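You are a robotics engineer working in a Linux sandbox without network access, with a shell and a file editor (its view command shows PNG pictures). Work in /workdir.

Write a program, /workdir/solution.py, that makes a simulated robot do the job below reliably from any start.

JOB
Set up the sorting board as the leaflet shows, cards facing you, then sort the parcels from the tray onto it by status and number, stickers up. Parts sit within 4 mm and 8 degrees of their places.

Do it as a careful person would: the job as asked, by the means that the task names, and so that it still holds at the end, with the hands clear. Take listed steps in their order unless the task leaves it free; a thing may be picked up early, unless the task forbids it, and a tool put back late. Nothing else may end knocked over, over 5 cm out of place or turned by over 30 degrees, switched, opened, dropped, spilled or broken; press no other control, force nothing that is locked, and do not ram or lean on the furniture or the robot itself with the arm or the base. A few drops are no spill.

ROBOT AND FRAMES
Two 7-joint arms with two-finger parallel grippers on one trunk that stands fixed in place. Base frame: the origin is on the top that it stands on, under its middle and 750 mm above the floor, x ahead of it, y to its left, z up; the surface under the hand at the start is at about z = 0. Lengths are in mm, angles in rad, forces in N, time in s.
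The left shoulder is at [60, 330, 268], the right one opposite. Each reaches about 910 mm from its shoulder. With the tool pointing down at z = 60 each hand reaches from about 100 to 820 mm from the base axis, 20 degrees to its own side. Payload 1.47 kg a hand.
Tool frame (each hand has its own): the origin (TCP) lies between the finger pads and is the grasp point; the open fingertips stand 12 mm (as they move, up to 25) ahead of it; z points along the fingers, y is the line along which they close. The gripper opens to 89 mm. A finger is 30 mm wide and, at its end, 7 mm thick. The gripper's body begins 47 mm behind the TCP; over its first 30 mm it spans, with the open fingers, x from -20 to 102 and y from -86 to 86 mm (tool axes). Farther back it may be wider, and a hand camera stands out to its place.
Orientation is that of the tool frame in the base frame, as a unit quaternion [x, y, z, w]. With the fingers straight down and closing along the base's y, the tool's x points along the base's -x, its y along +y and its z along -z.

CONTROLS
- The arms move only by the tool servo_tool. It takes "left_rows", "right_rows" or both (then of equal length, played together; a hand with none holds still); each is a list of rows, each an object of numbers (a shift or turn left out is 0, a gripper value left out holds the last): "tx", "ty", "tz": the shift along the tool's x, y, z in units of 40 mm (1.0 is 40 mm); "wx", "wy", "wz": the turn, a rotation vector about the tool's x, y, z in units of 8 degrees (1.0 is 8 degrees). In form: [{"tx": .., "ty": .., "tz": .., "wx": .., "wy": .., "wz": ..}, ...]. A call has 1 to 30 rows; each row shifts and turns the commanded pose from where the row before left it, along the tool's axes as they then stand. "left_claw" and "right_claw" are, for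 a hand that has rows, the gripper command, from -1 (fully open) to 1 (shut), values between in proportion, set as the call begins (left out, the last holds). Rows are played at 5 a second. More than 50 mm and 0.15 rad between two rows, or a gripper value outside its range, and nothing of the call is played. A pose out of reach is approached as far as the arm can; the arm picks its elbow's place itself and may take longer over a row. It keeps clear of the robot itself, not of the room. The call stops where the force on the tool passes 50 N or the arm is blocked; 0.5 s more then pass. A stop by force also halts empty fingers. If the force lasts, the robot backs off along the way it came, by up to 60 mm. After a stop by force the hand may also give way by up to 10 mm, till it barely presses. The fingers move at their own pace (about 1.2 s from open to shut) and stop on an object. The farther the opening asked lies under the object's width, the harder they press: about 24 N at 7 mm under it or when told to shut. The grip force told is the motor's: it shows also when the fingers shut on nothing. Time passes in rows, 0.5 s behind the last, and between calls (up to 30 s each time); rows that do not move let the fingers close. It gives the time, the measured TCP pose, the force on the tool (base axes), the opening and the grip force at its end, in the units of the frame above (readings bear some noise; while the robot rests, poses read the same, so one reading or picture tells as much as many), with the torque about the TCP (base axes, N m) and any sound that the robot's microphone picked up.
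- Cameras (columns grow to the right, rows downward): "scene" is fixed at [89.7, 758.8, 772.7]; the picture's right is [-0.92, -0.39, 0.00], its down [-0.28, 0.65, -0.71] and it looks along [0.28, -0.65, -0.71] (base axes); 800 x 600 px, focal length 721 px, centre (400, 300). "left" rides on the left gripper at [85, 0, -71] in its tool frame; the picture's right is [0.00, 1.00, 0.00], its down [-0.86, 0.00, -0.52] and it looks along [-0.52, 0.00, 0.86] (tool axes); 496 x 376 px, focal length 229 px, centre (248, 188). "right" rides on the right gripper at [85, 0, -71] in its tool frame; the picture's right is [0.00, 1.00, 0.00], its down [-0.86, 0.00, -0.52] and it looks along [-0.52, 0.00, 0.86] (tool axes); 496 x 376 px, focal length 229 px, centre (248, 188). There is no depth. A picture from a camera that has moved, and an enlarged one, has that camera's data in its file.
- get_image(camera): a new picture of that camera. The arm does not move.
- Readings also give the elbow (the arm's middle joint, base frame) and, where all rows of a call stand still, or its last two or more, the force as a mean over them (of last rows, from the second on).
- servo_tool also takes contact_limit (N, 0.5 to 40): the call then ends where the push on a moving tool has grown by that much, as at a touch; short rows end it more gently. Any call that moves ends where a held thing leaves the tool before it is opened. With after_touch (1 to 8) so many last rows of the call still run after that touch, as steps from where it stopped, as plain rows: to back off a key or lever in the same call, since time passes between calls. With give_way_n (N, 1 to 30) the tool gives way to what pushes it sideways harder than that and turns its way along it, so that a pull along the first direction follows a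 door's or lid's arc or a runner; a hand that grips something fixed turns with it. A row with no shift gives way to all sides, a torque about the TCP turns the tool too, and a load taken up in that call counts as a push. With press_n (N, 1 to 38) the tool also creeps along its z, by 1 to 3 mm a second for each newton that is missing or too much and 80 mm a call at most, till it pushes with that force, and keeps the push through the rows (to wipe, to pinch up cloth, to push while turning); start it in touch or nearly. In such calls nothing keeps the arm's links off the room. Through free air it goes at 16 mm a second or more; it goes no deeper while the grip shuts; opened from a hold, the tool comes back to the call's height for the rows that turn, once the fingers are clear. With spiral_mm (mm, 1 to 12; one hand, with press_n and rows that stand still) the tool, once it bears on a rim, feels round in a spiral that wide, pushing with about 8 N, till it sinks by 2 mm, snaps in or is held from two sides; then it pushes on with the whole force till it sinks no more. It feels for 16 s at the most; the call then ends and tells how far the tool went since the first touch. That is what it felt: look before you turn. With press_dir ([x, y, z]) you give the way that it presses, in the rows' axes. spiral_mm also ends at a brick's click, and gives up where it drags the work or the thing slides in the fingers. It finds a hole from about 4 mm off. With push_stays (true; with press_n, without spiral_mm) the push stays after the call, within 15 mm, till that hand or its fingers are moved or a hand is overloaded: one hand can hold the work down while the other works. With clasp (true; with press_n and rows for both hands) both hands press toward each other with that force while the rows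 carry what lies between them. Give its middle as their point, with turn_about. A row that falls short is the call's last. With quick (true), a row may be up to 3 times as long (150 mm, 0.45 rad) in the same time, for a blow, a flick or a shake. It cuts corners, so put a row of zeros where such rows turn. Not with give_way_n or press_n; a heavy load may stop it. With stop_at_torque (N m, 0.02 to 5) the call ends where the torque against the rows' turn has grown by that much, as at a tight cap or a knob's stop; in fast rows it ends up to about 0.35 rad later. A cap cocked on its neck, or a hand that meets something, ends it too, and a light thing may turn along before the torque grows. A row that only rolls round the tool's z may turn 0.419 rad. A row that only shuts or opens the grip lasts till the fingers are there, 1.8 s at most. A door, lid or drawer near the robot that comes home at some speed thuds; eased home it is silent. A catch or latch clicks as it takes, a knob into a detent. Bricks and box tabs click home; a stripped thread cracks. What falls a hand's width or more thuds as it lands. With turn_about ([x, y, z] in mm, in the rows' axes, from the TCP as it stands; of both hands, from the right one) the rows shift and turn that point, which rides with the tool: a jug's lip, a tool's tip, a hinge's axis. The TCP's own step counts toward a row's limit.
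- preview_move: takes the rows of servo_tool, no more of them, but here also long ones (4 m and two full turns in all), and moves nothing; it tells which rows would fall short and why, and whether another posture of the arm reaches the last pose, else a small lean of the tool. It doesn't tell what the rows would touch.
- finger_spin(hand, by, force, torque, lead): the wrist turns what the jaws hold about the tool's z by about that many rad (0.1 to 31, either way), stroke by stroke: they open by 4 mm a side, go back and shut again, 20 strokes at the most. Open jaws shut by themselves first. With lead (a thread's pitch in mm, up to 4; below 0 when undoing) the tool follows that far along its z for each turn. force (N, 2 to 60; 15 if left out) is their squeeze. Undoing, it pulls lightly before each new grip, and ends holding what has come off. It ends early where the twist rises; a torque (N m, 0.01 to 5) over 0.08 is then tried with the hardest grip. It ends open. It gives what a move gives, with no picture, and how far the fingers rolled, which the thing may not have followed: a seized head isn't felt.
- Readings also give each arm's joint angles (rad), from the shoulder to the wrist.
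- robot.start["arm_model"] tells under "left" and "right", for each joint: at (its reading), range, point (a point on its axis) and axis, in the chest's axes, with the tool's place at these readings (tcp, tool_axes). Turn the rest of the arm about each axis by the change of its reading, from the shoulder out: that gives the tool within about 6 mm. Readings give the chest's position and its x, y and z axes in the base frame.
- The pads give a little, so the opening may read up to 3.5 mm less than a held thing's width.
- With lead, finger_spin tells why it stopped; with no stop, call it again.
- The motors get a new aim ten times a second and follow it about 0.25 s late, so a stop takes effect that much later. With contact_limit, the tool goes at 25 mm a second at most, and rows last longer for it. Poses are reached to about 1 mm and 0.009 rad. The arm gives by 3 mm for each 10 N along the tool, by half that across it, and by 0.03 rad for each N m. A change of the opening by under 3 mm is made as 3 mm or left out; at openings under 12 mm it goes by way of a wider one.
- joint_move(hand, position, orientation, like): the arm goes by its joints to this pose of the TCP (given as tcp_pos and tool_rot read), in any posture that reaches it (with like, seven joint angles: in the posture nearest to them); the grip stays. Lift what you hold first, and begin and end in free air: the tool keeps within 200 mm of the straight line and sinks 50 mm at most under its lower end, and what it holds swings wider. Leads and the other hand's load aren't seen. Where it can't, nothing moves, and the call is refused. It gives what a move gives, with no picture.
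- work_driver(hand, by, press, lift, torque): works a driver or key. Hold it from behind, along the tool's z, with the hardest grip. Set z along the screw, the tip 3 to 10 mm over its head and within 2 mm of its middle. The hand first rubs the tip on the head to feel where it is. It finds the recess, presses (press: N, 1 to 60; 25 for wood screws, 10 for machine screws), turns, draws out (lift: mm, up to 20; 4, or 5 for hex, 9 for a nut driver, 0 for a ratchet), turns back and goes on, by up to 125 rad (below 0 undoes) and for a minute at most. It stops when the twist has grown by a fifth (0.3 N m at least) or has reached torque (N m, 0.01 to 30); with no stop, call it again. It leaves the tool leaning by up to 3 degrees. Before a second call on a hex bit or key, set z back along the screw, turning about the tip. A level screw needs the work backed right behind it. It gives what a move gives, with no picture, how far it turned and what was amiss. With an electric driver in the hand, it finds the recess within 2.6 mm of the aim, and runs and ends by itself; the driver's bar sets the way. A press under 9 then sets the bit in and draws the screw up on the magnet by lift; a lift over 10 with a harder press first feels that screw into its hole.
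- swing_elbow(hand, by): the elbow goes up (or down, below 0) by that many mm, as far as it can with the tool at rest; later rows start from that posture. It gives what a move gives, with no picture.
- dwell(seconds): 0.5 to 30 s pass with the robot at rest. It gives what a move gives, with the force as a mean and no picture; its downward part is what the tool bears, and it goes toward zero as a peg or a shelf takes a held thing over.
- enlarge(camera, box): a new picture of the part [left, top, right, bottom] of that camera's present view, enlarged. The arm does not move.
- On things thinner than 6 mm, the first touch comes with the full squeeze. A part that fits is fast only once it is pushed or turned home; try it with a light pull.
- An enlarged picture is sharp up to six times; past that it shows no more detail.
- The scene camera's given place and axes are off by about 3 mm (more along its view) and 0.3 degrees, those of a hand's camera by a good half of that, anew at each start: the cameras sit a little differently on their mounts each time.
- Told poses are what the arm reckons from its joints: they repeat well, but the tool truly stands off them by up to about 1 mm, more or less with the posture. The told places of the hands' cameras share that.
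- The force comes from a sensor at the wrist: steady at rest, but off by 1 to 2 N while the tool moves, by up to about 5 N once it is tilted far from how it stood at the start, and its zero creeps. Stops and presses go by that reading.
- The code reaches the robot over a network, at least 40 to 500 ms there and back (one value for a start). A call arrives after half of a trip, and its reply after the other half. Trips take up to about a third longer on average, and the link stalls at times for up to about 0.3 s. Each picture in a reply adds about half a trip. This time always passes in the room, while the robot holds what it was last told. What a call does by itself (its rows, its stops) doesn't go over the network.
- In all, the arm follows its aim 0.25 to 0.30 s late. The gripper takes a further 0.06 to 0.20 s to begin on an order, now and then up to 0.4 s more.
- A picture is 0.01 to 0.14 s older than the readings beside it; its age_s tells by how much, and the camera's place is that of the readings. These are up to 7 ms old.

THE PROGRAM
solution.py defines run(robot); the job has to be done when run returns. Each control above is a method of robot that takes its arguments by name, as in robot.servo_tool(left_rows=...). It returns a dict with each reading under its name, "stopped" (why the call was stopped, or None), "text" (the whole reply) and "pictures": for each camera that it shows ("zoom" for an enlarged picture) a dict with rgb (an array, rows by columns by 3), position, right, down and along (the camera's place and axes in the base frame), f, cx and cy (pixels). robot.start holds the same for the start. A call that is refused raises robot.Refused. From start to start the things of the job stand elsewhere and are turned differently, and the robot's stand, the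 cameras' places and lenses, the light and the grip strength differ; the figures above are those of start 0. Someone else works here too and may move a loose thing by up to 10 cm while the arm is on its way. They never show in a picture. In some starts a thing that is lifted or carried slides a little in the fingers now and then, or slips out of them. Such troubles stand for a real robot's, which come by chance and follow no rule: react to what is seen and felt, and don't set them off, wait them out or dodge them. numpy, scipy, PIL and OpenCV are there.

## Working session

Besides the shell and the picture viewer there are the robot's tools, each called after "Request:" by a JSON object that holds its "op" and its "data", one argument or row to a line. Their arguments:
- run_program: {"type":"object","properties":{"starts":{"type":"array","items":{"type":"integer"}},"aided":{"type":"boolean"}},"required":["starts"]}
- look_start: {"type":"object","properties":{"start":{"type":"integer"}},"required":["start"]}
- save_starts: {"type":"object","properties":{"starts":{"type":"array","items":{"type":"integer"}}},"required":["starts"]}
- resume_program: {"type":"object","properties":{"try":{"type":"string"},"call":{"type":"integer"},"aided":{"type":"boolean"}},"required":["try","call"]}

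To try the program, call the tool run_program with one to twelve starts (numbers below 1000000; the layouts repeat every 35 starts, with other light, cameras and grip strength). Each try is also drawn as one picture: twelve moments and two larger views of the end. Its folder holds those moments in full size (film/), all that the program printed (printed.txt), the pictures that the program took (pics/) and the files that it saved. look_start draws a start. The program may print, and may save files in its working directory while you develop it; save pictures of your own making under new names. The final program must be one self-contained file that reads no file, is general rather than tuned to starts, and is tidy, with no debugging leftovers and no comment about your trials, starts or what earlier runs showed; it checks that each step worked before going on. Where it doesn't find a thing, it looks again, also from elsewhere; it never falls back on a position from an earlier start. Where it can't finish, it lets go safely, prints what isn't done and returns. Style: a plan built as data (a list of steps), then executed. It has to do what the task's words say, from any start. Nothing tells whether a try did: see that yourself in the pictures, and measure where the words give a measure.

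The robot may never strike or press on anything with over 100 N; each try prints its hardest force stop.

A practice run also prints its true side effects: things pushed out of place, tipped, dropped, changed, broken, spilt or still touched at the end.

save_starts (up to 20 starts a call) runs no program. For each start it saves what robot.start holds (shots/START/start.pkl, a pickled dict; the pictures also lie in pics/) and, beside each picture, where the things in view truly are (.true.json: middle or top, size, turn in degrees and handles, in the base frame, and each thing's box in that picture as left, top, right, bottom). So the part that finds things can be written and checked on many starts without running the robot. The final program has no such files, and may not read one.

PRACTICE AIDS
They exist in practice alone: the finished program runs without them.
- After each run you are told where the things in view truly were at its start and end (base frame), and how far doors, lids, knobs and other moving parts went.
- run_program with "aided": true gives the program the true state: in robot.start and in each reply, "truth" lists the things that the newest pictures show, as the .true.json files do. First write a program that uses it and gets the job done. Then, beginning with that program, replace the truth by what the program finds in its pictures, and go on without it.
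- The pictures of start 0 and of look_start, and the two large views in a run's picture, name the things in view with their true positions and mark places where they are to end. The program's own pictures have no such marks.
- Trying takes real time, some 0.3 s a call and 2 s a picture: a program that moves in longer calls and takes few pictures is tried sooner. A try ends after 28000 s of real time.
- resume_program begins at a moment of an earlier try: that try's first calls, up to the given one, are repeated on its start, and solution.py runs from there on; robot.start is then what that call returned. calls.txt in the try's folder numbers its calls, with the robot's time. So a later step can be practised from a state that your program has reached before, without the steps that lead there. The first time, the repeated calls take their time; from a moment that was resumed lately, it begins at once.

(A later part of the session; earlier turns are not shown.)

```bash
cd /workdir && cat dev/src/00_head.py dev/src/05_const.py dev/src/10_geom.py dev/src/20_view.py
```

```text
"""Sets up the sorting board and sorts the parcels onto it."""

from dataclasses import dataclass, replace
from functools import lru_cache
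from itertools import product
from typing import Callable

import cv2
import numpy as np
from scipy.ndimage import gaussian_filter1d
from scipy.optimize import least_squares
from scipy.spatial.transform import Rotation


class Trouble(Exception):
    """Something didn't go as it should."""


# ---------------------------------------------------------------- the kit (mm)

# The board's frame lies under its middle, with x toward the card rail.
BOARD_HALF = (160.0, 215.0)
MAT_Z = 14.3
BOX = (77.0, 59.0)
ROW_X = (72.0, -12.0, -96.0)
LANE_Y = (150.0, 50.0, -50.0, -150.0)
DIVIDER_X, DIVIDER_Y = -12.8, (200.0, 100.0, 0.0, -100.0, -200.0)
CARD_X = 145.0
RAIL_Z = 32.0
RACK_Z = 8.0
TRAY_Z = 3.0
STICKER = (23.1, 38.2)
STICKER_TO_END, LABEL_TO_END = 17.7, 3.7
MAT_COLOUR = np.array([0.96, 1.01, 1.03])
STATUSES = ("yellow", "blue", "green", "red")
HUES = {"yellow": 47, "blue": 214, "green": 128, "red": 2, "navy": 232}
DIGITS = (((0.3, 0.2), (0.62, 0.0), (0.5, 1.0)),
          ((0.1, 0.25), (0.4, 0.0), (0.8, 0.05), (0.92, 0.3), (0.0, 1.0), (1.0, 0.98)),
          ((0.15, 0.05), (0.9, 0.0), (0.5, 0.42), (0.95, 0.65), (0.65, 0.98), (0.0, 0.95)))

# ---------------------------------------------------------------- poses

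def frame(x=0.0, y=0.0, z=0.0, yaw=0.0, pitch=0.0, roll=0.0):
    """A pose as a 4 x 4 matrix, from mm and degrees."""
    pose = np.eye(4)
    pose[:3, :3] = Rotation.from_euler("ZYX", [yaw, pitch, roll], degrees=True).as_matrix()
    pose[:3, 3] = x, y, z
    return pose


def inverse(pose):
    return np.linalg.inv(pose)


def apply(pose, points):
    return np.asarray(points, float) @ pose[:3, :3].T + pose[:3, 3]


def yaw_of(pose):
    """The heading of a pose, taken from its y axis so that pitch leaves it alone."""
    return np.degrees(np.arctan2(-pose[0, 1], pose[1, 1]))


def tilt_of(pose):
    return np.degrees(np.arccos(np.clip(pose[2, 2], -1, 1)))


def wrap(degrees):
    return (degrees + 180) % 360 - 180


def gap(a, b):
    """How far two poses lie apart: mm and degrees."""
    turn = Rotation.from_matrix(a[:3, :3].T @ b[:3, :3]).magnitude()
    return np.linalg.norm(a[:3, 3] - b[:3, 3]), np.degrees(turn)


def at_height(pose, z):
    return frame(z=z - pose[2, 3]) @ pose


def upright(pose):
    return frame(*pose[:3, 3], yaw=yaw_of(pose))


def grid(xs, ys, z=0.0):
    return np.stack(np.broadcast_arrays(np.asarray(xs)[:, None], np.asarray(ys)[None, :], z), -1)


# ---------------------------------------------------------------- pictures

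@dataclass(eq=False)
class View:
    """A picture with the pose (axes right, down, along) and the lens of its camera."""
    rgb: np.ndarray
    pose: np.ndarray
    f: float
    centre: np.ndarray

    @classmethod
    def of(cls, picture, mount=np.eye(4), balance=1.0):
        pose = frame(*picture["position"])
        axes = np.column_stack([picture["right"], picture["down"], picture["along"]])
        pose[:3, :3] = Rotation.from_matrix(axes).as_matrix()
        rgb = (np.asarray(picture["rgb"]) * balance).astype(np.float32)
        return cls(rgb, pose @ mount, picture["f"], np.array([picture["cx"], picture["cy"]]))

    @property
    def origin(self):
        return self.pose[:3, 3]

    def project(self, points):
        local = apply(inverse(self.pose), points)
        return self.centre + self.f * local[..., :2] / np.maximum(local[..., 2:], 1.0)

    def sample(self, points):
        """The colours seen toward these points; NaN outside the picture."""
        pixels = np.clip(self.project(points) - 0.5, -99, 9999).astype(np.float32)
        flat = pixels.reshape(len(pixels), -1, 2)
        colours = cv2.remap(self.rgb, flat, None, cv2.INTER_LINEAR, borderValue=(np.nan,) * 3)
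        return colours.reshape(*pixels.shape[:-1], 3)

    def cast(self, points, plane):
        """Where the lines of sight through these points meet the xy plane of a pose."""
        rays = np.asarray(points) - self.origin
        return self.origin + rays * ((plane[:3, 3] - self.origin) @ plane[:3, 2] / (rays @ plane[:3, 2]))[..., None]


class Chart:
    """A view redrawn to scale on the xy plane of a pose: rows run along x, columns along y."""

    def __init__(self, view, plane, half_x, half_y, pitch):
        self.plane, self.pitch, self.corner = plane, pitch, -np.array([half_x, half_y], float)
        points = grid(np.arange(-half_x, half_x + 1e-6, pitch), np.arange(-half_y, half_y + 1e-6, pitch))
        colours = view.sample(apply(plane, points))
        self.seen = np.isfinite(colours[..., 0])
        self.rgb = np.nan_to_num(colours)

    def pose_at(self, row, column, yaw=0.0):
        return self.plane @ frame(*(self.corner + self.pitch * np.array([row, column])), yaw=yaw)

    def blobs(self, mask, least_area):
        """Each patch of a mask as a rectangle: pose (x lengthwise), length, width, how full it is."""
        for contour in cv2.findContours(mask.astype(np.uint8), cv2.RETR_LIST, cv2.CHAIN_APPROX_SIMPLE)[0]:
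            if -cv2.contourArea(contour, oriented=True) * self.pitch ** 2 < least_area:
                continue
            corners = cv2.boxPoints(cv2.minAreaRect(contour))[:, ::-1]
            short, long = sorted((corners[1] - corners[0], corners[2] - corners[1]), key=np.linalg.norm)
            length, width = np.linalg.norm(long), np.linalg.norm(short)
            pose = self.pose_at(*corners.mean(0), np.degrees(np.arctan2(long[1], long[0])))
            full = cv2.contourArea(cv2.convexHull(contour)) / (length * width)
            yield pose, (length + 1) * self.pitch, (width + 1) * self.pitch, full

    def rectangles(self, level, lengths, widths, fullness):
        """The rectangles of a size within these bounds in which a level stands above its surroundings."""
        level = np.log(cv2.GaussianBlur(level, (0, 0), 0.7) + 12)
        groups = []
        for threshold in np.arange(level.min() + 0.05, level.max(), 0.07):
            for pose, length, width, full in self.blobs(level > threshold, 0.4 * lengths[0] * widths[0]):
                if lengths[0] < length < lengths[1] and widths[0] < width < widths[1] and full > fullness:
                    group = next((g for g in groups if gap(g[0], pose)[0] < 15), None)
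                    if group is None:
                        groups.append([pose])
                    else:
                        group.append(pose)
        return [group[len(group) // 2] for group in groups]


def paleness(rgb):
    """High on white and pastel, low on dark or strong colours."""
    return rgb.min(-1)


def whiteness(rgb):
    """The same, and low on wood too."""
    return np.clip(2 * rgb[..., 2] - rgb[..., 0], 0.4 * paleness(rgb), paleness(rgb))


def greyness(rgb):
    """High on black and white alike, low on cardboard."""
    return 255 * (rgb[..., 2] + 8) / (rgb[..., 0] + 8)


def tint(rgb, colour):
    """How strongly this colour shows; 0 on greys and on other hues."""
    plane = (rgb @ np.exp(2j * np.pi / 3 * np.arange(3))) * np.exp(-1j * np.radians(HUES[colour]))
    return np.maximum(plane.real - np.abs(plane.imag), 0)


def purity(rgb, colour):
    """The same, whatever the light."""
    return tint(rgb, colour) / (rgb.max(-1) + 1)


def digit_scores(ink, width, height, stroke):
    """How well a 1, a 2 and a 3 of this size in pixels match somewhere in a chart of ink."""
    page = np.ascontiguousarray(ink[::-1, ::-1], np.float32)
    size = np.array([width + 2.2 * stroke, height + 2 * stroke]).astype(int)
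    scores = np.zeros(len(DIGITS))
    for (index, digit), wide, tall, slant in product(enumerate(DIGITS), (0.85, 1.1), (0.92, 1.04), (-0.1, 0, 0.1)):
        points = (np.array(digit) - 0.5) @ [[width * wide, 0], [height * slant, height * tall]] + size / 2
        stencil = np.zeros(size[::-1], np.float32)
        cv2.polylines(stencil, [np.round(points).astype(np.int32)], False, 1.0, stroke)
        stencil = cv2.GaussianBlur(stencil, (0, 0), stroke / 4)
        scores[index] = max(scores[index], cv2.matchTemplate(page, stencil, cv2.TM_CCOEFF_NORMED).max())
    return scores


@dataclass
class Lines:
    """Short pieces of straight line on a thing: middles, directions across and along."""
    points: np.ndarray
    across: np.ndarray
    along: np.ndarray

    @classmethod
    def rectangle(cls, length, width, spacing, margin):
        """The outline of a rectangle, with the cross directions pointing outward."""
        pieces = []
        for (out, side, half, span), sign in product(((0, 1, length / 2, width), (1, 0, width / 2, length)), (-1, 1)):
            across, along = sign * np.eye(3)[out], np.eye(3)[side]
            end = max(span / 2 - margin, 0.5)
            pieces += [(across * half + along * at, across, along)
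                       for at in np.linspace(-end, end, max(3, int(2 * end / spacing) + 1))]
        return cls(*map(np.array, zip(*pieces)))

    @classmethod
    def join(cls, many):
        return cls(*(np.concatenate(arrays) for arrays in zip(*((m.points, m.across, m.along) for m in many))))

    def moved(self, pose):
        return Lines(apply(pose, self.points), self.across @ pose[:3, :3].T, self.along @ pose[:3, :3].T)

    def per_side(self):
        """How many pieces face toward +x, -x, +y and -y."""
        return (self.across @ np.array([[1, -1, 0, 0], [0, 0, 1, -1], [0, 0, 0, 0]]) > 0.7).sum(0)

    def __getitem__(self, chosen):
        return Lines(self.points[chosen], self.across[chosen], self.along[chosen])

    def __len__(self):
        return len(self.points)


@dataclass
class Sighting:
    """Pieces of line on a thing, and the lines of sight along which a camera saw them."""
    lines: Lines
    camera: np.ndarray
    rays: np.ndarray

    def misses(self, pose, mount=np.eye(4)):
        """By how many mm each line of sight passes its line, were the thing at this pose."""
        camera = inverse(pose) @ self.camera @ mount
        normals = np.cross(self.rays @ camera[:3, :3].T, self.lines.along)
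        return ((self.lines.points - camera[:3, 3]) * normals).sum(1) / np.linalg.norm(normals, axis=1)

    def agreeing(self, pose, within):
        good = np.abs(self.misses(pose)) < within
        return Sighting(self.lines[good], self.camera, self.rays[good])


PROBE_STEP = 0.1


@dataclass
class Marks:
    """Lines on a thing, the score by which they are recognised, and the length of each piece."""
    lines: Lines
    score: Callable
    run: float

    def moved(self, pose, every=1):
        return replace(self, lines=self.lines[::every].moved(pose))

    def facing(self, direction, least):
        """Those of the marks that face this way, by at least this cosine."""
        return replace(self, lines=self.lines[self.lines.across @ direction > least])

    def probe(self, view, pose, reach):
        """Searches across each piece, up to `reach` mm along x and y, for the place that scores best."""
        reaches = np.abs(self.lines.across[:, :2]) @ np.broadcast_to(reach, 2)
        offsets = np.arange(-reaches.max() - 3, reaches.max() + 3.01, PROBE_STEP)
        placed = self.lines.moved(pose)
        across = placed.points[:, None] + offsets[:, None] * placed.across[:, None]
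        strips = across[:, :, None] + np.linspace(-0.5, 0.5, 7)[:, None] * self.run * placed.along[:, None, None]
        scores = np.nan_to_num(self.score(view.sample(strips).mean(2)), nan=-1)
        scores[np.abs(offsets) > reaches[:, None]] = -1
        rows, best = np.arange(len(self.lines)), scores.argmax(1)
        before, peak, after = (scores[rows, best + shift] for shift in (-1, 0, 1))
        found = (peak > 0) & (before > -1) & (after > -1)
        fraction = 0.5 * (after - before) / (2 * peak - before - after + 1e-9)
        points = across[rows, best] + PROBE_STEP * fraction[:, None] * placed.across
        return Sighting(self.lines[found], view.pose, apply(inverse(view.pose), points[found]))


def smoothed(profiles, mm, order=0):
    return gaussian_filter1d(profiles, mm / PROBE_STEP, axis=1, order=order, truncate=3) / PROBE_STEP ** order


def beside(profiles, mm):
    return np.roll(profiles, -round(mm / PROBE_STEP), axis=1)


def white_line(colours):
    level = smoothed(np.log(colours.mean(-1) + 5), 0.5)
    before, after = beside(level, -2.5), beside(level, 2.5)
    height = level - (before + after) / 2
    return np.where(np.abs(before - after) < 0.7 * height, height - 0.1, -0.5)


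def falling(level_of, least):
    """Scores the edge where a level falls off outward, by at least this share of itself."""
    def score(colours):
        level = smoothed(level_of(colours), 0.2)
        inside, outside = beside(level, -1.0), beside(level, 1.0)
        slope = np.linalg.norm(smoothed(colours, 0.2, order=1), axis=-1) * (smoothed(level, 0.2, order=1) < 0)
        return slope * (inside - outside) * (inside - outside > least * (inside + 10))
    return score


def panel_edge(colour):
    """Scores the edge where a pale panel first gives way to a border of this colour."""
    def score(colours):
        pale, pure = smoothed(paleness(colours), 0.3), smoothed(purity(colours, colour), 0.3)
        on_panel = beside(pale, -1.0) > 0.82 * np.fmax.accumulate(pale, axis=1)
        at_border = beside(pure, 1.0) > 1.15 * beside(np.fmax.accumulate(pure, axis=1), -1.0)
        return falling(paleness, 0.15)(colours) * on_panel * at_border
    return score


def fit(view, pose, many_marks, reaches, slack):
    """The pose at which a view shows these marks, and the sightings that bear it out.

    The slack says how freely x, y, z, yaw, pitch and roll may differ from the pose expected.
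    """
    slack, change = np.asarray(slack, float), np.zeros(6)

    def changed(by):
        return pose @ frame(*(by * slack))

    def errors(by):
        return np.concatenate([sighting.misses(changed(by)) for sighting in sightings] + [0.1 * by])

    for reach in reaches:
        sightings = [marks.probe(view, changed(change), reach) for marks in many_marks]
        for loss in ("soft_l1", "cauchy"):
            change = least_squares(errors, change, loss=loss, f_scale=0.3, max_nfev=25, xtol=1e-3, ftol=1e-4).x
    return changed(change), [sighting.agreeing(changed(change), 0.6) for sighting in sightings]


def support(sightings):
    """How many pieces of line that face toward +x, -x, +y and -y were seen."""
    return sum(sighting.lines.per_side() for sighting in sightings)


def best_fit(view, poses, many_marks, reaches, slack):
    """Of the fits that start at these poses, the one that is best borne out."""
    fits = [fit(view, pose, many_marks, reaches, slack) for pose in poses]
    return max(fits, key=lambda result: np.sqrt(support(result[1])).sum())
```

```bash
cd /workdir && cat dev/src/30_board.py dev/src/40_parts.py dev/src/45_fallen.py
```

```text
# ---------------------------------------------------------------- the board

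PRINT = Marks(Lines.join([Lines.rectangle(*BOX, 10, 9).moved(frame(x, y, MAT_Z)) for x in ROW_X for y in LANE_Y]),
              white_line, 8)
LOOSELY, FLAT_ON_TABLE = (5, 5, 3, 1, 0.5, 0.5), (5, 5, 0.05, 1, 0.01, 0.01)


def search_board(view):
    """Looks for the printed boxes anywhere and at any heading; None if they aren't there."""
    chart = Chart(view, frame(*view.origin[:2], MAT_Z), 400, 450, 1.0)
    level = cv2.GaussianBlur(np.log(paleness(chart.rgb) + 12), (0, 0), 0.8)
    thin = cv2.morphologyEx(level, cv2.MORPH_TOPHAT, np.ones((6, 6)))
    grey = np.ptp(chart.rgb, axis=2) < 0.4 * chart.rgb.max(2)
    marks = cv2.GaussianBlur(np.clip(thin * grey, 0, 0.25), (0, 0), 2.0)[::3, ::3]
    guesses = []
    for yaw in np.arange(0, 180, 1.5):
        stencil = np.zeros((161, 161), np.float32)
        lines = PRINT.lines.moved(frame(240, 240, yaw=yaw) @ frame(-ROW_X[1]))
        points = np.concatenate([lines.points + at * lines.along for at in range(-5, 6)])
        np.add.at(stencil, tuple(np.round(points[:, :2].T / 3).astype(int)), 1)
        stencil = cv2.GaussianBlur(stencil, (0, 0), 0.6) - cv2.GaussianBlur(stencil, (0, 0), 4)
        _, score, _, (column, row) = cv2.minMaxLoc(cv2.filter2D(marks, -1, stencil / np.linalg.norm(stencil)))
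        guesses.append((score, chart.pose_at(3 * row, 3 * column, yaw) @ frame(-ROW_X[1], 0, -MAT_Z)))
    guess = max(guesses, key=lambda guess: guess[0])[1]
    board, (sighting,) = fit(view, guess, [PRINT], (3.4, 2.5, 1.0), LOOSELY)
    if len(sighting.lines) < 0.4 * len(PRINT.lines):
        return None
    board = upright(at_height(board, 0))
    turned = board @ frame(2 * ROW_X[1], yaw=180)
    return max((board, turned), key=lambda pose: numbering_match(view, pose))


def numbering_match(view, board):
    """How well the boxes read 1, 2, 3 from the card rail on, were the board at this pose."""
    return sum(digit_scores(paleness(Chart(view, board @ frame(x, y, MAT_Z), 24, 18, 1.0).rgb), 17, 29, 4)[row]
               for row, x in enumerate(ROW_X) for y in LANE_Y)


def white_balance(view, board):
    """The gains that give the mat its true colour."""
    mat = np.nanmedian(view.sample(apply(board, grid(range(-130, 110, 3), range(-190, 190, 3), MAT_Z))), axis=(0, 1))
    return MAT_COLOUR * mat.mean() / mat


def camera_mount(views, board):
    """How a camera truly sits relative to its told pose, and the board's pose, from several views."""
    board = at_height(board, 0)
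    guesses = [board @ frame(x, y) for x, y in product((0, -5, 5), repeat=2)]
    sightings = [best_fit(view, guesses, [PRINT], (3.4, 2.5, 1.0), LOOSELY)[1][0] for view in views]
    if min(len(sighting.lines) for sighting in sightings) < 25:
        raise Trouble("the board isn't where it was")
    slack = np.array([2, 2, 2, 0.3, 0.3, 0.3, 20, 20, 0.3, 5, 0.03, 0.03])

    def errors(change):
        mount, moved = frame(*(change * slack)[:6]), board @ frame(*(change * slack)[6:])
        return np.concatenate([s.misses(moved, mount) / np.sqrt(len(s.lines)) for s in sightings] + [0.1 * change])

    result = least_squares(errors, np.zeros(12))
    if np.linalg.norm(result.fun[:-12]) > 0.6 * np.sqrt(len(views)):
        raise Trouble("the views of the board don't agree")
    return frame(*(result.x * slack)[:6]), upright(board @ frame(*(result.x * slack)[6:]))


# ---------------------------------------------------------------- the parts

class Part:
    """A thing to put on the board. Its frame lies in the middle of its top, with x along its length.

    spot() gives rough poses from high above, recognise() makes sure of one in an enlarged view,
    pinpoint() measures it from just above, and in_hand() measures it between the fingers.
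    """
    symmetries = (0,)

    def corners(self, pose, margin, whole=False):
        """The corners of a box round its top, or round as much of it as is worth a look, or round the whole."""
        half_x, half_y = self.length / 2 + margin, self.width / 2 + margin
        depth = self.height if whole else self.visible_depth
        return apply(pose, list(product((-half_x, half_x), (-half_y, half_y), (0, -depth))))

    def distances(self, pose, points):
        """How far points lie outside its outline, seen from above; below 0 inside."""
        return (np.abs(apply(inverse(pose), points)[..., :2]) - (self.length / 2, self.width / 2)).max(-1)


class Plate(Part):
    """A thin plate that stands in slots and is known by its top edge."""
    width = 5.0
    opening, held_widths, release = 24.0, (2.0, 7.0), 18.0

    @property
    def marks(self):
        return Marks(Lines.rectangle(self.length, self.width, self.length / 24, 1.6), falling(self.level, 0.2), 2.0)

    def spot(self, view):
        chart = Chart(view, frame(*view.origin[:2], RACK_Z + self.height), 380, 260, 0.7)
        level = cv2.morphologyEx(self.level(chart.rgb), cv2.MORPH_OPEN, np.ones((3, 3)))
        return chart.rectangles(level, (0.92 * self.length, 1.1 * self.length), (3, 9), 0.7)

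    def fit_top(self, view, pose, marks):
        pose, sightings = fit(view, pose, [marks], ((10, 5), 1.5), (8, 8, 4, 3, 0.01, 0.01))
        ahead, behind, left, right = support(sightings)
        whole = min(ahead, behind) >= 2 and max(left, right) >= 16
        return pose if whole and -8 < pose[2, 3] - self.height < RAIL_Z + 4 else None

    def pattern(self):
        """Points on its faces and top, and around its faces: their normals, and weights for colour and for white."""
        def across(size):
            inner = np.linspace(10 - size / 2, size / 2 - 10, 5)
            return np.concatenate([inner, np.outer((-1, 1), size / 2 + np.array([-1.3, 1.3, 10])).ravel()])

        entries = [((x, 0, 0), (0, 0, 1), (1, 0)) for x in np.linspace(-0.45, 0.45, 12) * self.length if self.top_is_coloured]
        for x, z, side in product(across(self.length), across(self.height), (-1, 1)):
            weight = 1.0 if abs(x) < self.length / 2 and abs(z) < self.height / 2 else -0.5
            point = (x, side * self.width / 2, z - self.height / 2)
            entries.append((point, (0, side, 0), (0, weight) if self.is_pale(*point) else (weight, 0)))
        return [np.array(column, np.float32) for column in zip(*entries)]

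    def sits(self, error, tolerance):
        """Whether it is down in its slots, in which its top may lean to either side."""
        x, y, z = np.abs(error[:3, 3])
        return x < tolerance + 0.5 and y < 7 and z < self.proud and abs(yaw_of(error)) < 2.5


class Divider(Plate):
    name, colour, top_is_coloured = "divider", "navy", False
    length, height, visible_depth = 278.0, 45.0, 0.0
    symmetries, leans = (0, 180), (0,)
    lookout, viewpoint = (0, 0), (0, 0)
    nudges, proud = ((0, 0), (0, 0), (-1.5, 0), (1.5, 0), (0, 2), (0, -2)), 2.5

    @staticmethod
    def level(rgb):
        return whiteness(rgb)

    @staticmethod
    def is_pale(x, y, z):
        return False

    def grip(self, pose, lean):
        return frame(53, 0, -9)

    def recognise(self, view, pose):
        return self.fit_top(view, pose, self.marks)

    def pinpoint(self, view, pose):
        marks = self.marks.facing((np.sign(apply(inverse(pose), view.origin)[0]), 0, 0), -0.5)
        pose, sightings = fit(view, pose, [marks], ((12, 6), 1.0), (8, 8, 0.05, 3, 0.02, 0.02))
        ahead, behind, left, right = support(sightings)
        return pose if ahead + behind >= 2 and left + right >= 16 else None

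    def in_hand(self, view, hand, held):
        """The fingers line the divider up, so only the end under the camera has to be seen."""
        held = frame(held[0, 3], 0, held[2, 3], yaw=180 * (held[1, 1] < 0))
        end = replace(self.marks.facing(held[0, :3], 0.5), run=1.0)
        pose, sightings = fit(view, hand @ held, [end], (10, 1.0), (8, 0.01, 0.01, 0.01, 0.01, 0.01))
        if support(sightings).sum() < 2:
            return held
        edge = apply(pose, end.lines.points.mean(0))
        top_or_foot = [view.cast(edge, pose @ frame(z=z)) for z in (0, -self.height)]
        held[0, 3] = apply(inverse(hand), top_or_foot)[:, 0].min() - self.length / 2
        return held


class Card(Plate):
    """A lane card; its face looks along its y."""
    length, height, visible_depth = 80.0, 70.0, 70.0
    top_is_coloured = True
    leans = (0, -10, -20, 10)
    lookout, viewpoint = (0, 50), (0, 130)
    nudges, proud = ((0, 0), (0, 0), (2.2, 0), (-2.2, 0), (0, 2), (0, -2), (4, 0), (-4, 0)), 6.0

    def __init__(self, colour):
        self.colour, self.name = colour, f"{colour} card"

    def level(self, rgb):
        return tint(rgb, self.colour)

    @staticmethod
    def is_pale(x, y, z):
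        return y < 0 or (abs(x) < 36 and -50 < z < -4)

    def grip(self, pose, lean):
        return frame(z=-7, pitch=lean)

    def recognise(self, view, pose):
        if apply(inverse(pose), view.origin)[1] < 0:
            pose = pose @ frame(yaw=180)
        pose = self.fit_top(view, pose, self.marks.facing((0, -1, 0), -0.5))
        if pose is None or apply(inverse(pose), view.origin)[1] < 30:
            return None
        return pose if self.shows_face(view, pose) else pose @ frame(yaw=180)

    def shows_face(self, view, pose):
        """Whether the side toward the camera has the coloured border; the back is white."""
        def strength(points):
            return np.median(purity(np.nan_to_num(view.sample(apply(pose, list(points)))), self.colour))
        border = strength(product((-38, 38), [self.width / 2], range(-40, -9, 3)))
        return border > 0.62 * strength(product(range(-35, 36, 5), [0], [0]))

    def pinpoint(self, view, pose):
        return self.fit_top(view, pose, self.marks)

    def in_hand(self, view, hand, held):
        top = self.marks.lines
        x = apply(held, top.points)[:, 0]
        foot = top[top.across @ held[0, :3] > 0.5].moved(frame(z=-self.height))
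        marks = [Marks(top[(x > 20) | (x < -36)], falling(self.level, 0.1), 2), Marks(foot, falling(paleness, 0.1), 2)]
        guesses = [frame(z=-slid) @ hand @ held @ frame(pitch=pitch)
                   for pitch in (0, -9, 9) for slid in range(0, 31, 5)]
        pose, (top, foot) = best_fit(view, guesses, marks, ((6, 1.5), 1.5), (8, 1, 8, 0.3, 4, 0.01))
        return inverse(hand) @ pose if min(*top.lines.per_side(), len(foot.lines)) >= 2 else None


class Parcel(Part):
    """A parcel, known by its sticker; its x points from the sticker to the shipping label."""
    length, width, height, visible_depth = 75.0, 53.0, 48.0, 0.0
    opening, held_widths, release = 64.0, (40.0, 57.0), 8.0
    leans = (0, -10, -20, 7, 14)
    lookout, viewpoint = (-55, 0), (0, 0)
    nudges = ((0, 0),) * 3
    label = Marks(Lines.rectangle(0, 28, 2, 0)[15:30], falling(greyness, 0.15), 2)

    def __init__(self, colour, number):
        self.colour, self.number, self.name = colour, number, f"{colour} parcel {number}"
        self.panel = Marks(Lines.rectangle(*STICKER, 3, 4.5), panel_edge(colour), 3)
        self.sticker = frame(-17.5)

    @property
    def marks(self):
        return self.panel.moved(self.sticker)

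    def grip(self, pose, lean):
        return frame(z=np.clip(33 - pose[2, 3], -8, 0), pitch=lean)

    @staticmethod
    @lru_cache(maxsize=len(STATUSES))
    def stickers(view, colour):
        """Where stickers may be, judging by their pale panels or by their borders of this colour."""
        chart = Chart(view, frame(*view.origin[:2], 46), 380, 260, 0.7)
        pale = cv2.morphologyEx(paleness(chart.rgb), cv2.MORPH_OPEN, np.ones((2, 2)))
        patches = chart.rectangles(pale, (33, 44), (19, 28), 0.85)
        patches += chart.rectangles(tint(chart.rgb, colour), (38, 48), (23, 32), 0.85)
        return [patch @ frame(yaw=yaw) for patch in patches for yaw in (-90, 90)]

    def spot(self, view):
        return [sticker @ inverse(self.sticker) for sticker in self.stickers(view, self.colour)
                if self.reads_right(view, sticker)]

    def reads_right(self, view, sticker):
        """Whether a sticker at this pose has this parcel's colour and number."""
        panel = np.median(Chart(view, sticker, 10, 17, 1.0).rgb, axis=(0, 1))
        if tint(panel, self.colour) < max(0.08 * panel.max(), *(tint(panel, colour) for colour in STATUSES)):
            return False
        ink = -Chart(view, sticker @ frame(-0.5, -13), 11.7, 8.4, 0.3).rgb[..., :2].mean(-1)
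        scores = digit_scores(ink, 24, 50, 7)
        return scores.argmax() + 1 == self.number and scores.max() > 0.65

    def fit_sticker(self, view, poses, slack):
        """The pose of the sticker that lies nearest to where it would be at one of these poses."""
        guesses = []
        for sticker in (pose @ self.sticker for pose in poses):
            chart = Chart(view, sticker, 40, 40, 0.4)
            patches = [patch @ frame(yaw=yaw) for yaw in (-90, 90)
                       for patch in chart.rectangles(paleness(chart.rgb), (32, 45), (16, 30), 0.85)]
            guesses += sorted(patches, key=lambda patch: sum(gap(patch, sticker)))[:1] + [sticker]
        sticker, sightings = best_fit(view, guesses, [self.panel], (3, 1.5, 1.0), slack)
        return sticker if (support(sightings) >= 0.5 * self.panel.lines.per_side()).all() else None

    def recognise(self, view, pose):
        sticker = self.fit_sticker(view, [pose], (5, 5, 10, 5, 0.3, 0.3))
        return sticker @ inverse(self.sticker) if sticker is not None and self.reads_right(view, sticker) else None

    def pinpoint(self, view, pose):
        """Also finds the parcel's middle: sticker and label lie at set distances from its two ends."""
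        sticker = self.fit_sticker(view, [pose], (5, 5, 5, 5, 0.3, 0.3))
        if sticker is None or not self.reads_right(view, sticker):
            return None
        edge, sightings = fit(view, sticker @ frame(49.5), [self.label], (8, 1), (5, 0.01, 0.01, 5, 0.01, 0.01))
        if support(sightings).sum() >= 8:
            ahead = (inverse(sticker) @ edge)[0, 3] + LABEL_TO_END
            self.sticker[0, 3] = (STICKER_TO_END - ahead) / 2
        return upright(sticker @ inverse(self.sticker))

    def in_hand(self, view, hand, held):
        """The fingers square the parcel up, which shows how its sticker lies on it."""
        sticker = self.fit_sticker(view, [frame(z=-slid) @ hand @ held for slid in (0, 9, 18, 27)], (5, 3, 5, 5, 5, 0.5))
        if sticker is None:
            return None
        seen = inverse(hand) @ sticker @ inverse(self.sticker)
        pitch = np.degrees(np.arctan2(seen[0, 2], seen[2, 2]))
        held = frame(seen[0, 3], 0, seen[2, 3], pitch=pitch) @ frame(yaw=180 * (seen[1, 1] < 0))
        self.sticker = upright(inverse(hand @ held) @ sticker)
        return held

    def sits(self, error, tolerance):
        return np.hypot(*error[:2, 3]) < tolerance and abs(error[2, 3]) < 9 and gap(error, frame())[1] < 5


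# ---------------------------------------------------------------- plates that have fallen over

def evidence(view, colour, others):
    """A view redrawn as what speaks for this colour and for white; nothing where other parts stand."""
    white = whiteness(view.rgb)
    layers = np.dstack([purity(view.rgb, colour), np.minimum(white / np.percentile(white, 99), 1), 0 * white]) - 0.4
    layers = np.ascontiguousarray(layers, np.float32)
    for other, pose in others:
        outline = cv2.convexHull(np.round(view.project(other.corners(pose, 1.5, whole=True))).astype(np.int32))
        cv2.fillConvexPoly(layers, outline, (0, 0, 0))
    return replace(view, rgb=cv2.GaussianBlur(layers, (0, 0), 0.8))


def search_fallen(plate, views, near, others):
    """The pose of a plate however it lies, or None: random poses are bred by how well the views bear them out."""
    points, normals, weights = plate.pattern()
    points = points + np.float32([0, 0, plate.height / 2])
    views = [evidence(view, plate.colour, others) for view in views]

    def scores(turns, middles):
        axes, total = turns.inv().as_matrix(), 0
        for view in views:
            toward = view.origin - middles
            cosines = np.einsum("nij,nj->ni", axes, toward / np.linalg.norm(toward, axis=1)[:, None]) @ normals.T
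            seen = np.nan_to_num(view.sample(points @ axes + middles[:, None])[..., :2])
            total += np.einsum("np,npc,pc->n", np.maximum(cosines, 0), seen, weights)
        return total / len(views)

    random = np.random.default_rng(0)
    steepest = np.degrees(np.arcsin(60 / plate.length))
    turns = Rotation.from_euler("ZYX", random.uniform(-1, 1, (12000, 3)) * (180, steepest, 180), degrees=True)
    middles = random.normal((*near, 30), (60, 60, 15), (12000, 3))
    for spread in np.geomspace(16, 0.25, 20):
        parents = np.argsort(-scores(turns, middles))[random.integers(10 + 15 * spread, size=1200)]
        flips = Rotation.from_rotvec(np.outer(random.choice((0, 0, 0, 0, 0, 1, 2, 3), 1200), (0, np.pi / 2, 0)))
        wobbles = random.normal(0, spread, (1200, 3)) / (plate.height / 2, plate.length / 2, plate.length / 2)
        turns = turns[parents] * flips * Rotation.from_rotvec(wobbles)
        middles = random.normal(middles[parents], spread)
    final = scores(turns, middles)
    best = np.argmax(final)
    pose = frame(*middles[best], *turns[best].as_euler("ZYX", degrees=True)) @ frame(z=plate.height / 2)
    return pose, final[best]
```

```bash
cd /workdir && cat dev/src/50_arm.py dev/src/60_job.py
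```

```text
# ---------------------------------------------------------------- the arms

# A hand's pose is kept upright: z out of the back of the hand, x toward its camera.
FLIP = frame(roll=180)
CAMERA_IN_HAND = np.array([85.0, 0.0, 71.0])
FULL_OPENING = 89.0
HAND_LENGTH, WRIST_OFFSET = 247.0, 76.0
SWING_Z = 220.0


def eye(x, y, z, pitch):
    """The pose of a hand whose camera is at this point."""
    return frame(x, y, z, pitch=pitch) @ frame(*-CAMERA_IN_HAND)


class Arm:
    def __init__(self, robot, side):
        self.robot, self.side, self.state = robot, side, robot.start
        self.sign = 1 if side == "left" else -1
        self.shoulder = np.add(robot.start["chest position"], robot.start["arm_model"][side]["point"][0])
        view = View.of(robot.start["pictures"][side])
        self.camera = replace(view, pose=inverse(self.pose) @ view.pose)
        self.mount, self.balance = np.eye(4), np.ones(3)

    def reading(self, name):
        return self.state[f"{self.side}_{name}"]

    @property
    def pose(self):
        tool = frame(*self.reading("tcp_pos"))
        tool[:3, :3] = Rotation.from_quat(self.reading("tool_rot")).as_matrix()
        return tool @ FLIP

    def look(self):
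        return View.of(self.robot.get_image(camera=self.side)["pictures"][self.side], self.mount, self.balance)

    def zoom(self, box):
        reply = self.robot.enlarge(camera=self.side, box=list(map(int, box)))
        return View.of(reply["pictures"]["zoom"], self.mount, self.balance)

    def look_at(self, points):
        """The closest view that holds these points, as far as the camera sees them."""
        whole = np.array(self.camera.rgb.shape[1::-1])
        camera = replace(self.camera, pose=self.pose @ self.camera.pose @ self.mount)
        pixels = np.clip(camera.project(points), 0, whole)
        size = np.round(whole * max(1 / 6, *np.ptp(pixels, axis=0) / whole))
        corner = np.clip(np.round((pixels.min(0) + pixels.max(0) - size) / 2), 0, whole - size)
        return self.zoom([*corner, *(corner + size)])

    def panorama(self):
        """The strip between the open fingers, twice enlarged."""
        height, width = self.camera.rgb.shape[:2]
        upper, lower = (self.zoom([width / 4, top, 3 * width / 4, top + height / 2]) for top in (0, height / 2))
        return replace(upper, rgb=np.vstack([upper.rgb, lower.rgb]))

    def bearing(self, pose):
        x, y, _ = apply(pose, (0, 0, HAND_LENGTH)) - self.shoulder
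        return np.degrees(np.arctan2(y, x))

    def twist(self, pose):
        return wrap(yaw_of(pose) - self.bearing(pose))

    def strain(self, pose):
        """By about how many mm a pose lies outside the arm's comfortable range."""
        x, y, z = apply(inverse(pose), self.shoulder)
        stretch = np.hypot(np.hypot(x, y) - WRIST_OFFSET, z - HAND_LENGTH)
        return max(0, stretch - 600, 150 - stretch, 170 - np.hypot(x, y), 2 * (abs(self.twist(pose)) - 150))

    def path(self, goals, step):
        """Poses along straight lines through the goals; the hand turns the way that its wrist allows."""
        poses, start = [], self.pose
        wrist = self.sign * np.degrees(self.reading("joint angles")[6])
        twist = wrist + wrap(self.twist(start) - wrist)
        for goal in goals:
            turn = self.twist(goal) - twist + self.bearing(goal) - self.bearing(start)
            if gap(start, goal)[1] < 30 and abs(twist + wrap(self.twist(goal) - twist)) < 190:
                turn = wrap(turn)
            lean = Rotation.from_matrix((inverse(frame(yaw=turn) @ start) @ goal)[:3, :3]).as_rotvec()
            shift = goal[:3, 3] - start[:3, 3]
            count = int(max(np.linalg.norm(shift) / step, (abs(turn) + np.degrees(np.linalg.norm(lean))) / 8.4)) + 1
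            for share in np.arange(1, count + 1) / count:
                pose = frame(yaw=turn * share) @ start
                pose[:3, :3] = pose[:3, :3] @ Rotation.from_rotvec(lean * share).as_matrix()
                pose[:3, 3] = start[:3, 3] + shift * share
                poses.append(pose)
            start, twist = goal, twist + turn - self.bearing(goal) + self.bearing(start)
        return poses

    def move(self, *goals, step=45.0, settle=1, touch=None, **options):
        """Goes through the goals. With `touch` (N) it ends at such a push, and tells whether it did."""
        poses = [self.pose] + self.path(goals, step) + [goals[-1]] * settle
        rows = []
        for before, after in zip(poses, poses[1:]):
            change = inverse(before @ FLIP) @ after @ FLIP
            values = [*change[:3, 3] / 40, *Rotation.from_matrix(change[:3, :3]).as_rotvec(degrees=True) / 8]
            rows.append(dict(zip(("tx", "ty", "tz", "wx", "wy", "wz"), map(float, values))))
        for first in range(0, len(rows), 30):
            limit = {} if touch is None else {"contact_limit": touch}
            self.state = self.robot.servo_tool(**{f"{self.side}_rows": rows[first:first + 30]}, **limit, **options)
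            stopped = self.state["stopped"]
            if stopped and touch is not None and "as much as was asked" in stopped:
                return True
            if stopped:
                raise Trouble(stopped)
        return False

    def move_exactly(self, goal, within=0.8):
        """Goes to the goal, and makes up for what the arm falls short."""
        for _ in range(3):
            distance, angle = gap(self.pose, goal)
            if distance < within and angle < 0.7 * within:
                return
            self.move(goal)
        if gap(self.pose, goal)[0] > within + 3:
            raise Trouble(f"the {self.side} arm doesn't reach")

    def set_fingers(self, opening):
        claw = 1 - 2 * min(opening, FULL_OPENING) / FULL_OPENING
        self.state = self.robot.servo_tool(**{f"{self.side}_rows": [{"tx": 0.0}], f"{self.side}_claw": claw})

    def rise(self, z, step=45.0):
        if self.pose[2, 3] < z - 3:
            self.move(at_height(self.pose, z), step=step, settle=0)

    def travel(self, goal, clear_z, step=45.0):
        """Goes to the goal, crossing the table no lower than `clear_z`."""
        self.rise(clear_z)
        self.move(at_height(goal, max(goal[2, 3], clear_z)), step=step, settle=2)
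        if goal[2, 3] < clear_z:
            self.move(goal, step=step)

    def swing_to(self, goal):
        """Takes the empty hand to a pose high up, by the joints so that the elbow ends above the arm."""
        self.rise(SWING_Z)
        first, last = self.sign * np.radians([-self.bearing(goal), self.twist(goal)])
        try:
            self.state = self.robot.joint_move(
                hand=self.side, position=goal[:3, 3].tolist(), like=[first, -0.2, 0.0, 2.1, 0.0, 1.2, last],
                orientation=Rotation.from_matrix((goal @ FLIP)[:3, :3]).as_quat().tolist())
        except self.robot.Refused:
            self.travel(goal, goal[2, 3])
        if self.state["stopped"]:
            raise Trouble(self.state["stopped"])


# ---------------------------------------------------------------- the plan

@dataclass(eq=False)
class Step:
    """Put this part at this place, which is the middle of its underside in the board's frame."""
    label: str
    part: Part
    place: np.ndarray


def make_plan():
    """The leaflet's steps in its order: dividers, cards, then the parcels lane by lane."""
    lanes = list(zip(STATUSES, (3, 3, 3, 2), LANE_Y))
    plan = [Step(f"divider {index + 1}", Divider(), frame(DIVIDER_X, y, MAT_Z)) for index, y in enumerate(DIVIDER_Y)]
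    plan += [Step(f"{colour} card", Card(colour), frame(CARD_X, y, MAT_Z, yaw=90)) for colour, _, y in lanes]
    plan += [Step(f"{colour} parcel {row + 1}", Parcel(colour, row + 1), frame(ROW_X[row], y, MAT_Z))
             for colour, count, y in lanes for row in range(count)]
    return plan


# ---------------------------------------------------------------- carrying it out

SURVEY_Z, REST_Z = 480.0, 360.0
CLEAR_Z = 105.0
FINGER_REACH = 30.0
SHUT_TIPS = 24.0
UNSEATED = 8.0
AIMED_FOR, ALLOWED = 2.8, 3.6
ATTEMPTS = 5
STATIONS = np.array(list(product((410, 560), range(-480, 481, 160))))


class Job:
    def __init__(self, robot, plan):
        self.robot, self.plan = robot, plan
        self.left, self.right = self.arms = Arm(robot, "left"), Arm(robot, "right")
        self.arm = self.left
        self.board = frame(400, np.clip((self.left.pose[1, 3] + self.right.pose[1, 3]) / 2, -190, 0))
        self.placed = {}
        self.last_seen = {}
        self.held = None

    def use(self, arm):
        """Makes this the working arm; the other one gets out of its way."""
        if arm is not self.arm:
            self.park(self.arm)
            self.arm = arm

    def park(self, arm):
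        """Takes an arm to its own side, but not beyond the tray or the rack."""
        arm.swing_to(frame(350, np.clip(arm.sign * 450, *self.board[1, 3] + np.array([-560, 560])), REST_Z))

    def look_down_on(self, x, y, z=SURVEY_Z, pitch=-16):
        views = [eye(x, y, z, pitch + change) for change in (0, -8, 8, -15, 15)]
        self.arm.swing_to(min(views, key=self.arm.strain))
        return self.arm.panorama()

    def surveys(self, hint):
        """Views of the table from above, from the likeliest place outward."""
        stations = STATIONS + (0, self.board[1, 3])
        first = np.clip(hint, stations.min(0), stations.max(0))
        for x, y in [first] + sorted(stations, key=lambda station: np.linalg.norm(station - first)):
            if self.arm.sign * y < -150:
                self.use(self.left if y > 0 else self.right)
            yield self.look_down_on(x, y)

    def board_guesses(self, view):
        """Where the board may be, judging by its print or by a parcel that is on it."""
        yield search_board(view)
        for step, pose in self.placed.items():
            if isinstance(step.part, Parcel):
                yield from (upright(seen @ inverse(pose)) for seen in self.sightings(step.part, view, view.origin))

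    def find_board(self):
        for view in self.surveys(self.board[:2, 3]):
            for guess in self.board_guesses(view):
                if guess is not None and (self.track_board(view, guess, in_each_part=12) or self.track_board(
                        self.look_down_on(max(guess[0, 3], 370), guess[1, 3]), guess, in_each_part=12)):
                    return
        raise Trouble("the board isn't to be seen")

    def track_board(self, view, guess, least=18, in_each_part=0):
        """Brings the board's pose up to date, if a view shows enough lines near a guess, also by lane and by row."""
        parts = [step.part.marks.moved(pose, every=2 if isinstance(step.part, Divider) else 4)
                 for step, pose in self.placed.items() if not isinstance(step.part, Card)]
        guesses = [at_height(guess, 0) @ frame(x) for x in (0, -5, 5)]
        board, sightings = best_fit(view, guesses, [PRINT] + parts, (3.0, 1.0), FLAT_ON_TABLE)
        ahead, behind, left, right = support(sightings)
        xs, ys, _ = Lines.join([sighting.lines for sighting in sightings]).points.T
        counts = [(np.abs(xs - x) < 42).sum() for x in ROW_X] + [(np.abs(ys - y) < 42).sum() for y in LANE_Y]
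        if min(ahead + behind, left + right) < least or min(counts) < in_each_part:
            return False
        self.board = upright(board)
        return True

    def calibrate(self, arm):
        self.use(arm)
        self.find_board()
        views = []
        for z, turn in ((210, 0), (210, 70), (125, 70), (125, 0), (125, -70), (210, -70)):
            spot = frame(*self.board[:2, 3], z)
            self.use(arm)
            arm.travel(spot @ frame(yaw=arm.bearing(spot) + turn), CLEAR_Z + FINGER_REACH)
            views.append(arm.look())
        mount, self.board = camera_mount(views, self.board)
        arm.mount, arm.balance = arm.mount @ mount, arm.balance * white_balance(views[0], self.board)

    def clear_arms(self):
        for arm in 2 * sorted(self.arms, key=lambda arm: -arm.sign * arm.pose[1, 3]):
            self.park(arm)

    def sightings(self, part, view, near):
        """The poses at which a view shows the part, nearest first."""
        for rough in sorted(part.spot(view), key=lambda pose: np.linalg.norm(pose[:2, 3] - near[:2])):
            if all(gap(rough, self.board @ pose)[0] > 15 for step, pose in self.placed.items() if step.part is not part):
                pose = part.recognise(self.arm.look_at(part.corners(rough, 20)), rough)
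                if pose is not None:
                    yield pose

    def find(self, part):
        beside_board = np.array([400, self.board[1, 3] + (400 if isinstance(part, Parcel) else -340)])
        for view in self.surveys(self.last_seen.get(part, beside_board)):
            for pose in self.sightings(part, view, self.last_seen.get(part, self.board[:2, 3])):
                if not isinstance(part, Card) or self.is_solid(part, pose):
                    self.last_seen[part] = pose[:2, 3]
                    return pose
        raise Trouble(f"no {part.name} is to be seen")

    def is_solid(self, part, pose):
        """Whether a step to the side leaves the part at its pose, which a line drawn in the leaflet doesn't."""
        arm, before = self.arm, self.arm.pose
        arm.move(min((frame(*by * pose[:3, 0]) @ before for by in (-90, 90)), key=lambda aside: arm.strain(aside) + 0.01 * abs(aside[1, 3] - pose[1, 3])), settle=2)
        again = part.recognise(arm.look_at(part.corners(pose, 20)), pose)
        if again is not None and gap(again, pose)[0] < 6:
            return True
        arm.move(before, settle=2)
        return False

    def choose_grip(self, step, pose):
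        """The arm, the hand's pose on the part, and the part's way round that are easiest together."""
        part, options = step.part, []
        for arm, yaw, lean, turn in product(self.arms, (0, 180), part.leans, part.symmetries):
            grip = frame(yaw=yaw) @ part.grip(pose, lean)
            top = frame(z=part.height, yaw=turn)
            hands = [pose @ grip, self.board @ step.place @ top @ grip]
            strain = max(arm.strain(frame(z=z) @ hand) for hand in hands for z in (0, 90))
            twist = max(abs(arm.twist(hand)) for hand in hands)
            options.append((strain + 0.3 * abs(lean) + 0.02 * twist + 2 * (arm is not self.arm), arm, grip, turn))
        return min(options, key=lambda option: option[0])[1:]

    def holds(self, part):
        return part.held_widths[0] < self.arm.reading("gripper_width") < part.held_widths[1]

    def pick(self, part, pose, grip):
        """Takes hold of the part, and tells where it then is."""
        arm = self.arm
        arm.travel(frame(z=60) @ upright(pose) @ grip, CLEAR_Z + FINGER_REACH)
        pose = part.pinpoint(arm.look_at(part.corners(pose, 20)), pose)
        if pose is None:
            raise Trouble(f"the {part.name} isn't where it was")
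        if isinstance(part, Parcel):
            on_board = (np.abs(inverse(self.board) @ pose)[:2, 3] < BOARD_HALF).all()
            part.height = pose[2, 3] - (MAT_Z if on_board else TRAY_Z)
        arm.set_fingers(part.opening)
        arm.move_exactly(frame(z=38) @ pose @ grip, within=1.8)
        if arm.move(pose @ grip, step=5, touch=6) and gap(arm.pose, pose @ grip)[0] > 12:
            if isinstance(part, Parcel):
                self.make_room(part, pose)
            raise Trouble("the fingers met something")
        arm.set_fingers(0)
        if not self.holds(part):
            raise Trouble(f"the fingers missed the {part.name}")
        self.held = inverse(arm.pose) @ pose
        if isinstance(part, Parcel):
            part.opening = arm.reading("gripper_width") + part.release
        return pose

    def make_room(self, part, pose):
        """Slides a parcel, with the fingertips on its top, to where there is room for the fingers."""
        arm, view = self.arm, self.look_down_on(*pose[:2, 3])
        others = [(step.part, self.board @ seat) for step, seat in self.placed.items()]
        others += [(step.part, seen) for step in self.plan if isinstance(step.part, Parcel) and step.part is not part
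                   for seen in step.part.spot(view)]
        outline = Lines.rectangle(part.length, part.width, 10, 0).points
        fingers = grid((-15, 0, 15), (-47, -35, 35, 47))

        def room(points, at):
            return min((other.distances(seen, apply(at, points)).min() for other, seen in others), default=99)

        def merit(shift):
            squeeze = min(room(outline, pose @ frame(*shift * share)) for share in (0.3, 0.6, 1))
            return min(room(fingers, pose @ frame(*shift)), 8) + 2 * min(squeeze, 0) - 0.1 * np.linalg.norm(shift)

        shifts = [apply(frame(yaw=yaw), (length, 0, 0)) for yaw in range(0, 360, 15) for length in range(6, 49, 6)]
        pressing = pose @ frame(z=SHUT_TIPS)
        arm.set_fingers(22)
        arm.travel(pressing @ frame(z=30), CLEAR_Z + FINGER_REACH)
        if abs(self.lower(pressing, 8)) < 6:
            arm.move(arm.pose @ frame(*max(shifts, key=merit)), step=2.5, press_n=6)

    def measure_held(self, part):
        arm = self.arm
        self.last_seen[part] = (arm.pose @ self.held)[:2, 3]
        held = part.in_hand(arm.look_at(part.corners(arm.pose @ self.held, 12)), arm.pose, self.held)
        if not self.holds(part):
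            raise Trouble(f"the {part.name} has left the fingers")
        if held is not None:
            self.held = held

    def lower(self, seat, start):
        """Feels its way down to the hand pose `seat`, from this far above, and tells how far short it stops."""
        arm = self.arm
        if not arm.move(frame(z=start) @ seat, step=5, touch=6):
            arm.move(frame(z=-7) @ seat, step=1.5, touch=4)
        return arm.pose[2, 3] - seat[2, 3]

    def hover(self, part, pose):
        """Carries the held part to above this pose, clear of all that is on the board."""
        self.arm.rise((at_height(self.arm.pose @ self.held, CLEAR_Z + part.height) @ inverse(self.held))[2, 3], step=20)
        self.arm.move(at_height(pose, CLEAR_Z + part.height) @ inverse(self.held), step=20, settle=2)

    def set_down(self, step, turn):
        """Brings the held part home to its place, as the height at which it stops confirms."""
        arm, part = self.arm, step.part

        def seat(x=0.0, y=0.0, z=0.0):
            return self.board @ step.place @ frame(x, y, z + part.height, turn) @ inverse(self.held)

        for x, y in part.nudges:
            for lookout in (seat(*part.lookout), self.board @ frame(60, yaw=yaw_of(inverse(self.board) @ seat()))):
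                self.hover(part, upright(lookout @ self.held))
                if self.track_board(arm.look(), self.board, least=12):
                    break
            else:
                raise Trouble("the board isn't where it was")
            self.hover(part, seat() @ self.held)
            self.measure_held(part)
            arm.move_exactly(seat(x, y, 62), within=1.8)
            if self.lower(seat(x, y), 9 if isinstance(part, Parcel) else 23) < UNSEATED:
                return
            if isinstance(part, Divider):
                self.gauge(seat(0, 9, RAIL_Z - MAT_Z))
        raise Trouble(f"the {part.name} doesn't go down into its place")

    def gauge(self, on_rails):
        """Levels a divider on top of the rails, which also shows how far it has slid down in the fingers."""
        arm = self.arm
        arm.travel(frame(z=50) @ on_rails, on_rails[2, 3] + 50, step=20)
        if arm.move(frame(z=-7) @ on_rails, step=2, touch=11):
            self.held = frame(z=on_rails[2, 3] - arm.pose[2, 3]) @ self.held

    def put_back(self, part, pose):
        self.hover(part, pose)
        self.measure_held(part)
        self.lower(pose @ inverse(self.held), 23)

    def let_go(self, part):
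        arm = self.arm
        if arm.reading("gripper_width") < part.held_widths[1]:
            arm.set_fingers(arm.reading("gripper_width") + part.release)
        if self.held is not None:
            self.last_seen[part], self.held = (arm.pose @ self.held)[:2, 3], None
        arm.rise(CLEAR_Z + FINGER_REACH, step=20)
        arm.set_fingers(FULL_OPENING)

    def inspect(self, step, tolerance):
        """Looks whether the step's part sits in its place, to within so many mm."""
        part, goal = step.part, step.place @ frame(z=step.part.height)
        self.placed.pop(step, None)
        viewpoint = goal @ frame(*part.viewpoint)
        while not self.track_board(self.look_down_on(*(self.board @ viewpoint)[:2, 3], 400, -24), self.board):
            before = self.board
            self.find_board()
            if gap(before, self.board)[0] < 3:
                raise Trouble("the board can't be made out")
        pose = part.recognise(self.arm.look_at(part.corners(self.board @ goal, 20)), self.board @ goal)
        if pose is None or not part.sits(inverse(self.board @ goal) @ pose, tolerance):
            return False
        self.placed[step] = inverse(self.board) @ pose
        return True

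    def put(self, step):
        part = step.part
        if part in self.last_seen and self.inspect(step, AIMED_FOR):
            return
        pose = self.find(part)
        arm, grip, turn = self.choose_grip(step, pose)
        self.use(arm)
        try:
            pose = self.pick(part, pose, grip)
            self.set_down(step, turn)
        except Trouble:
            if self.held is not None and self.holds(part):
                self.put_back(part, pose)
            raise
        finally:
            self.let_go(part)
        if not self.inspect(step, AIMED_FOR):
            raise Trouble("it doesn't sit in its place")

    def check(self, step):
        if not self.inspect(step, ALLOWED):
            self.put(step)

    def persist(self, label, action, *arguments):
        """Tries an action till it goes through, and tells whether it did."""
        for _ in range(ATTEMPTS):
            try:
                action(*arguments)
                return True
            except (Trouble, self.robot.Refused) as trouble:
                print(f"{label}: {trouble}")
        return False

    def execute(self):
        agenda = [("making room", self.clear_arms)]
        agenda += [(f"{arm.side} camera", self.calibrate, arm) for arm in self.arms]
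        agenda += [(step.label, action, step) for action in (self.put, self.check) for step in self.plan]
        finished = all(self.persist(*item) for item in agenda)
        self.persist("clearing the hands", self.clear_arms)
        undone = [step.label for step in self.plan if step not in self.placed]
        print("Done." if finished else "Not done: " + ", ".join(undone))


def run(robot):
    Job(robot, make_plan()).execute()
```

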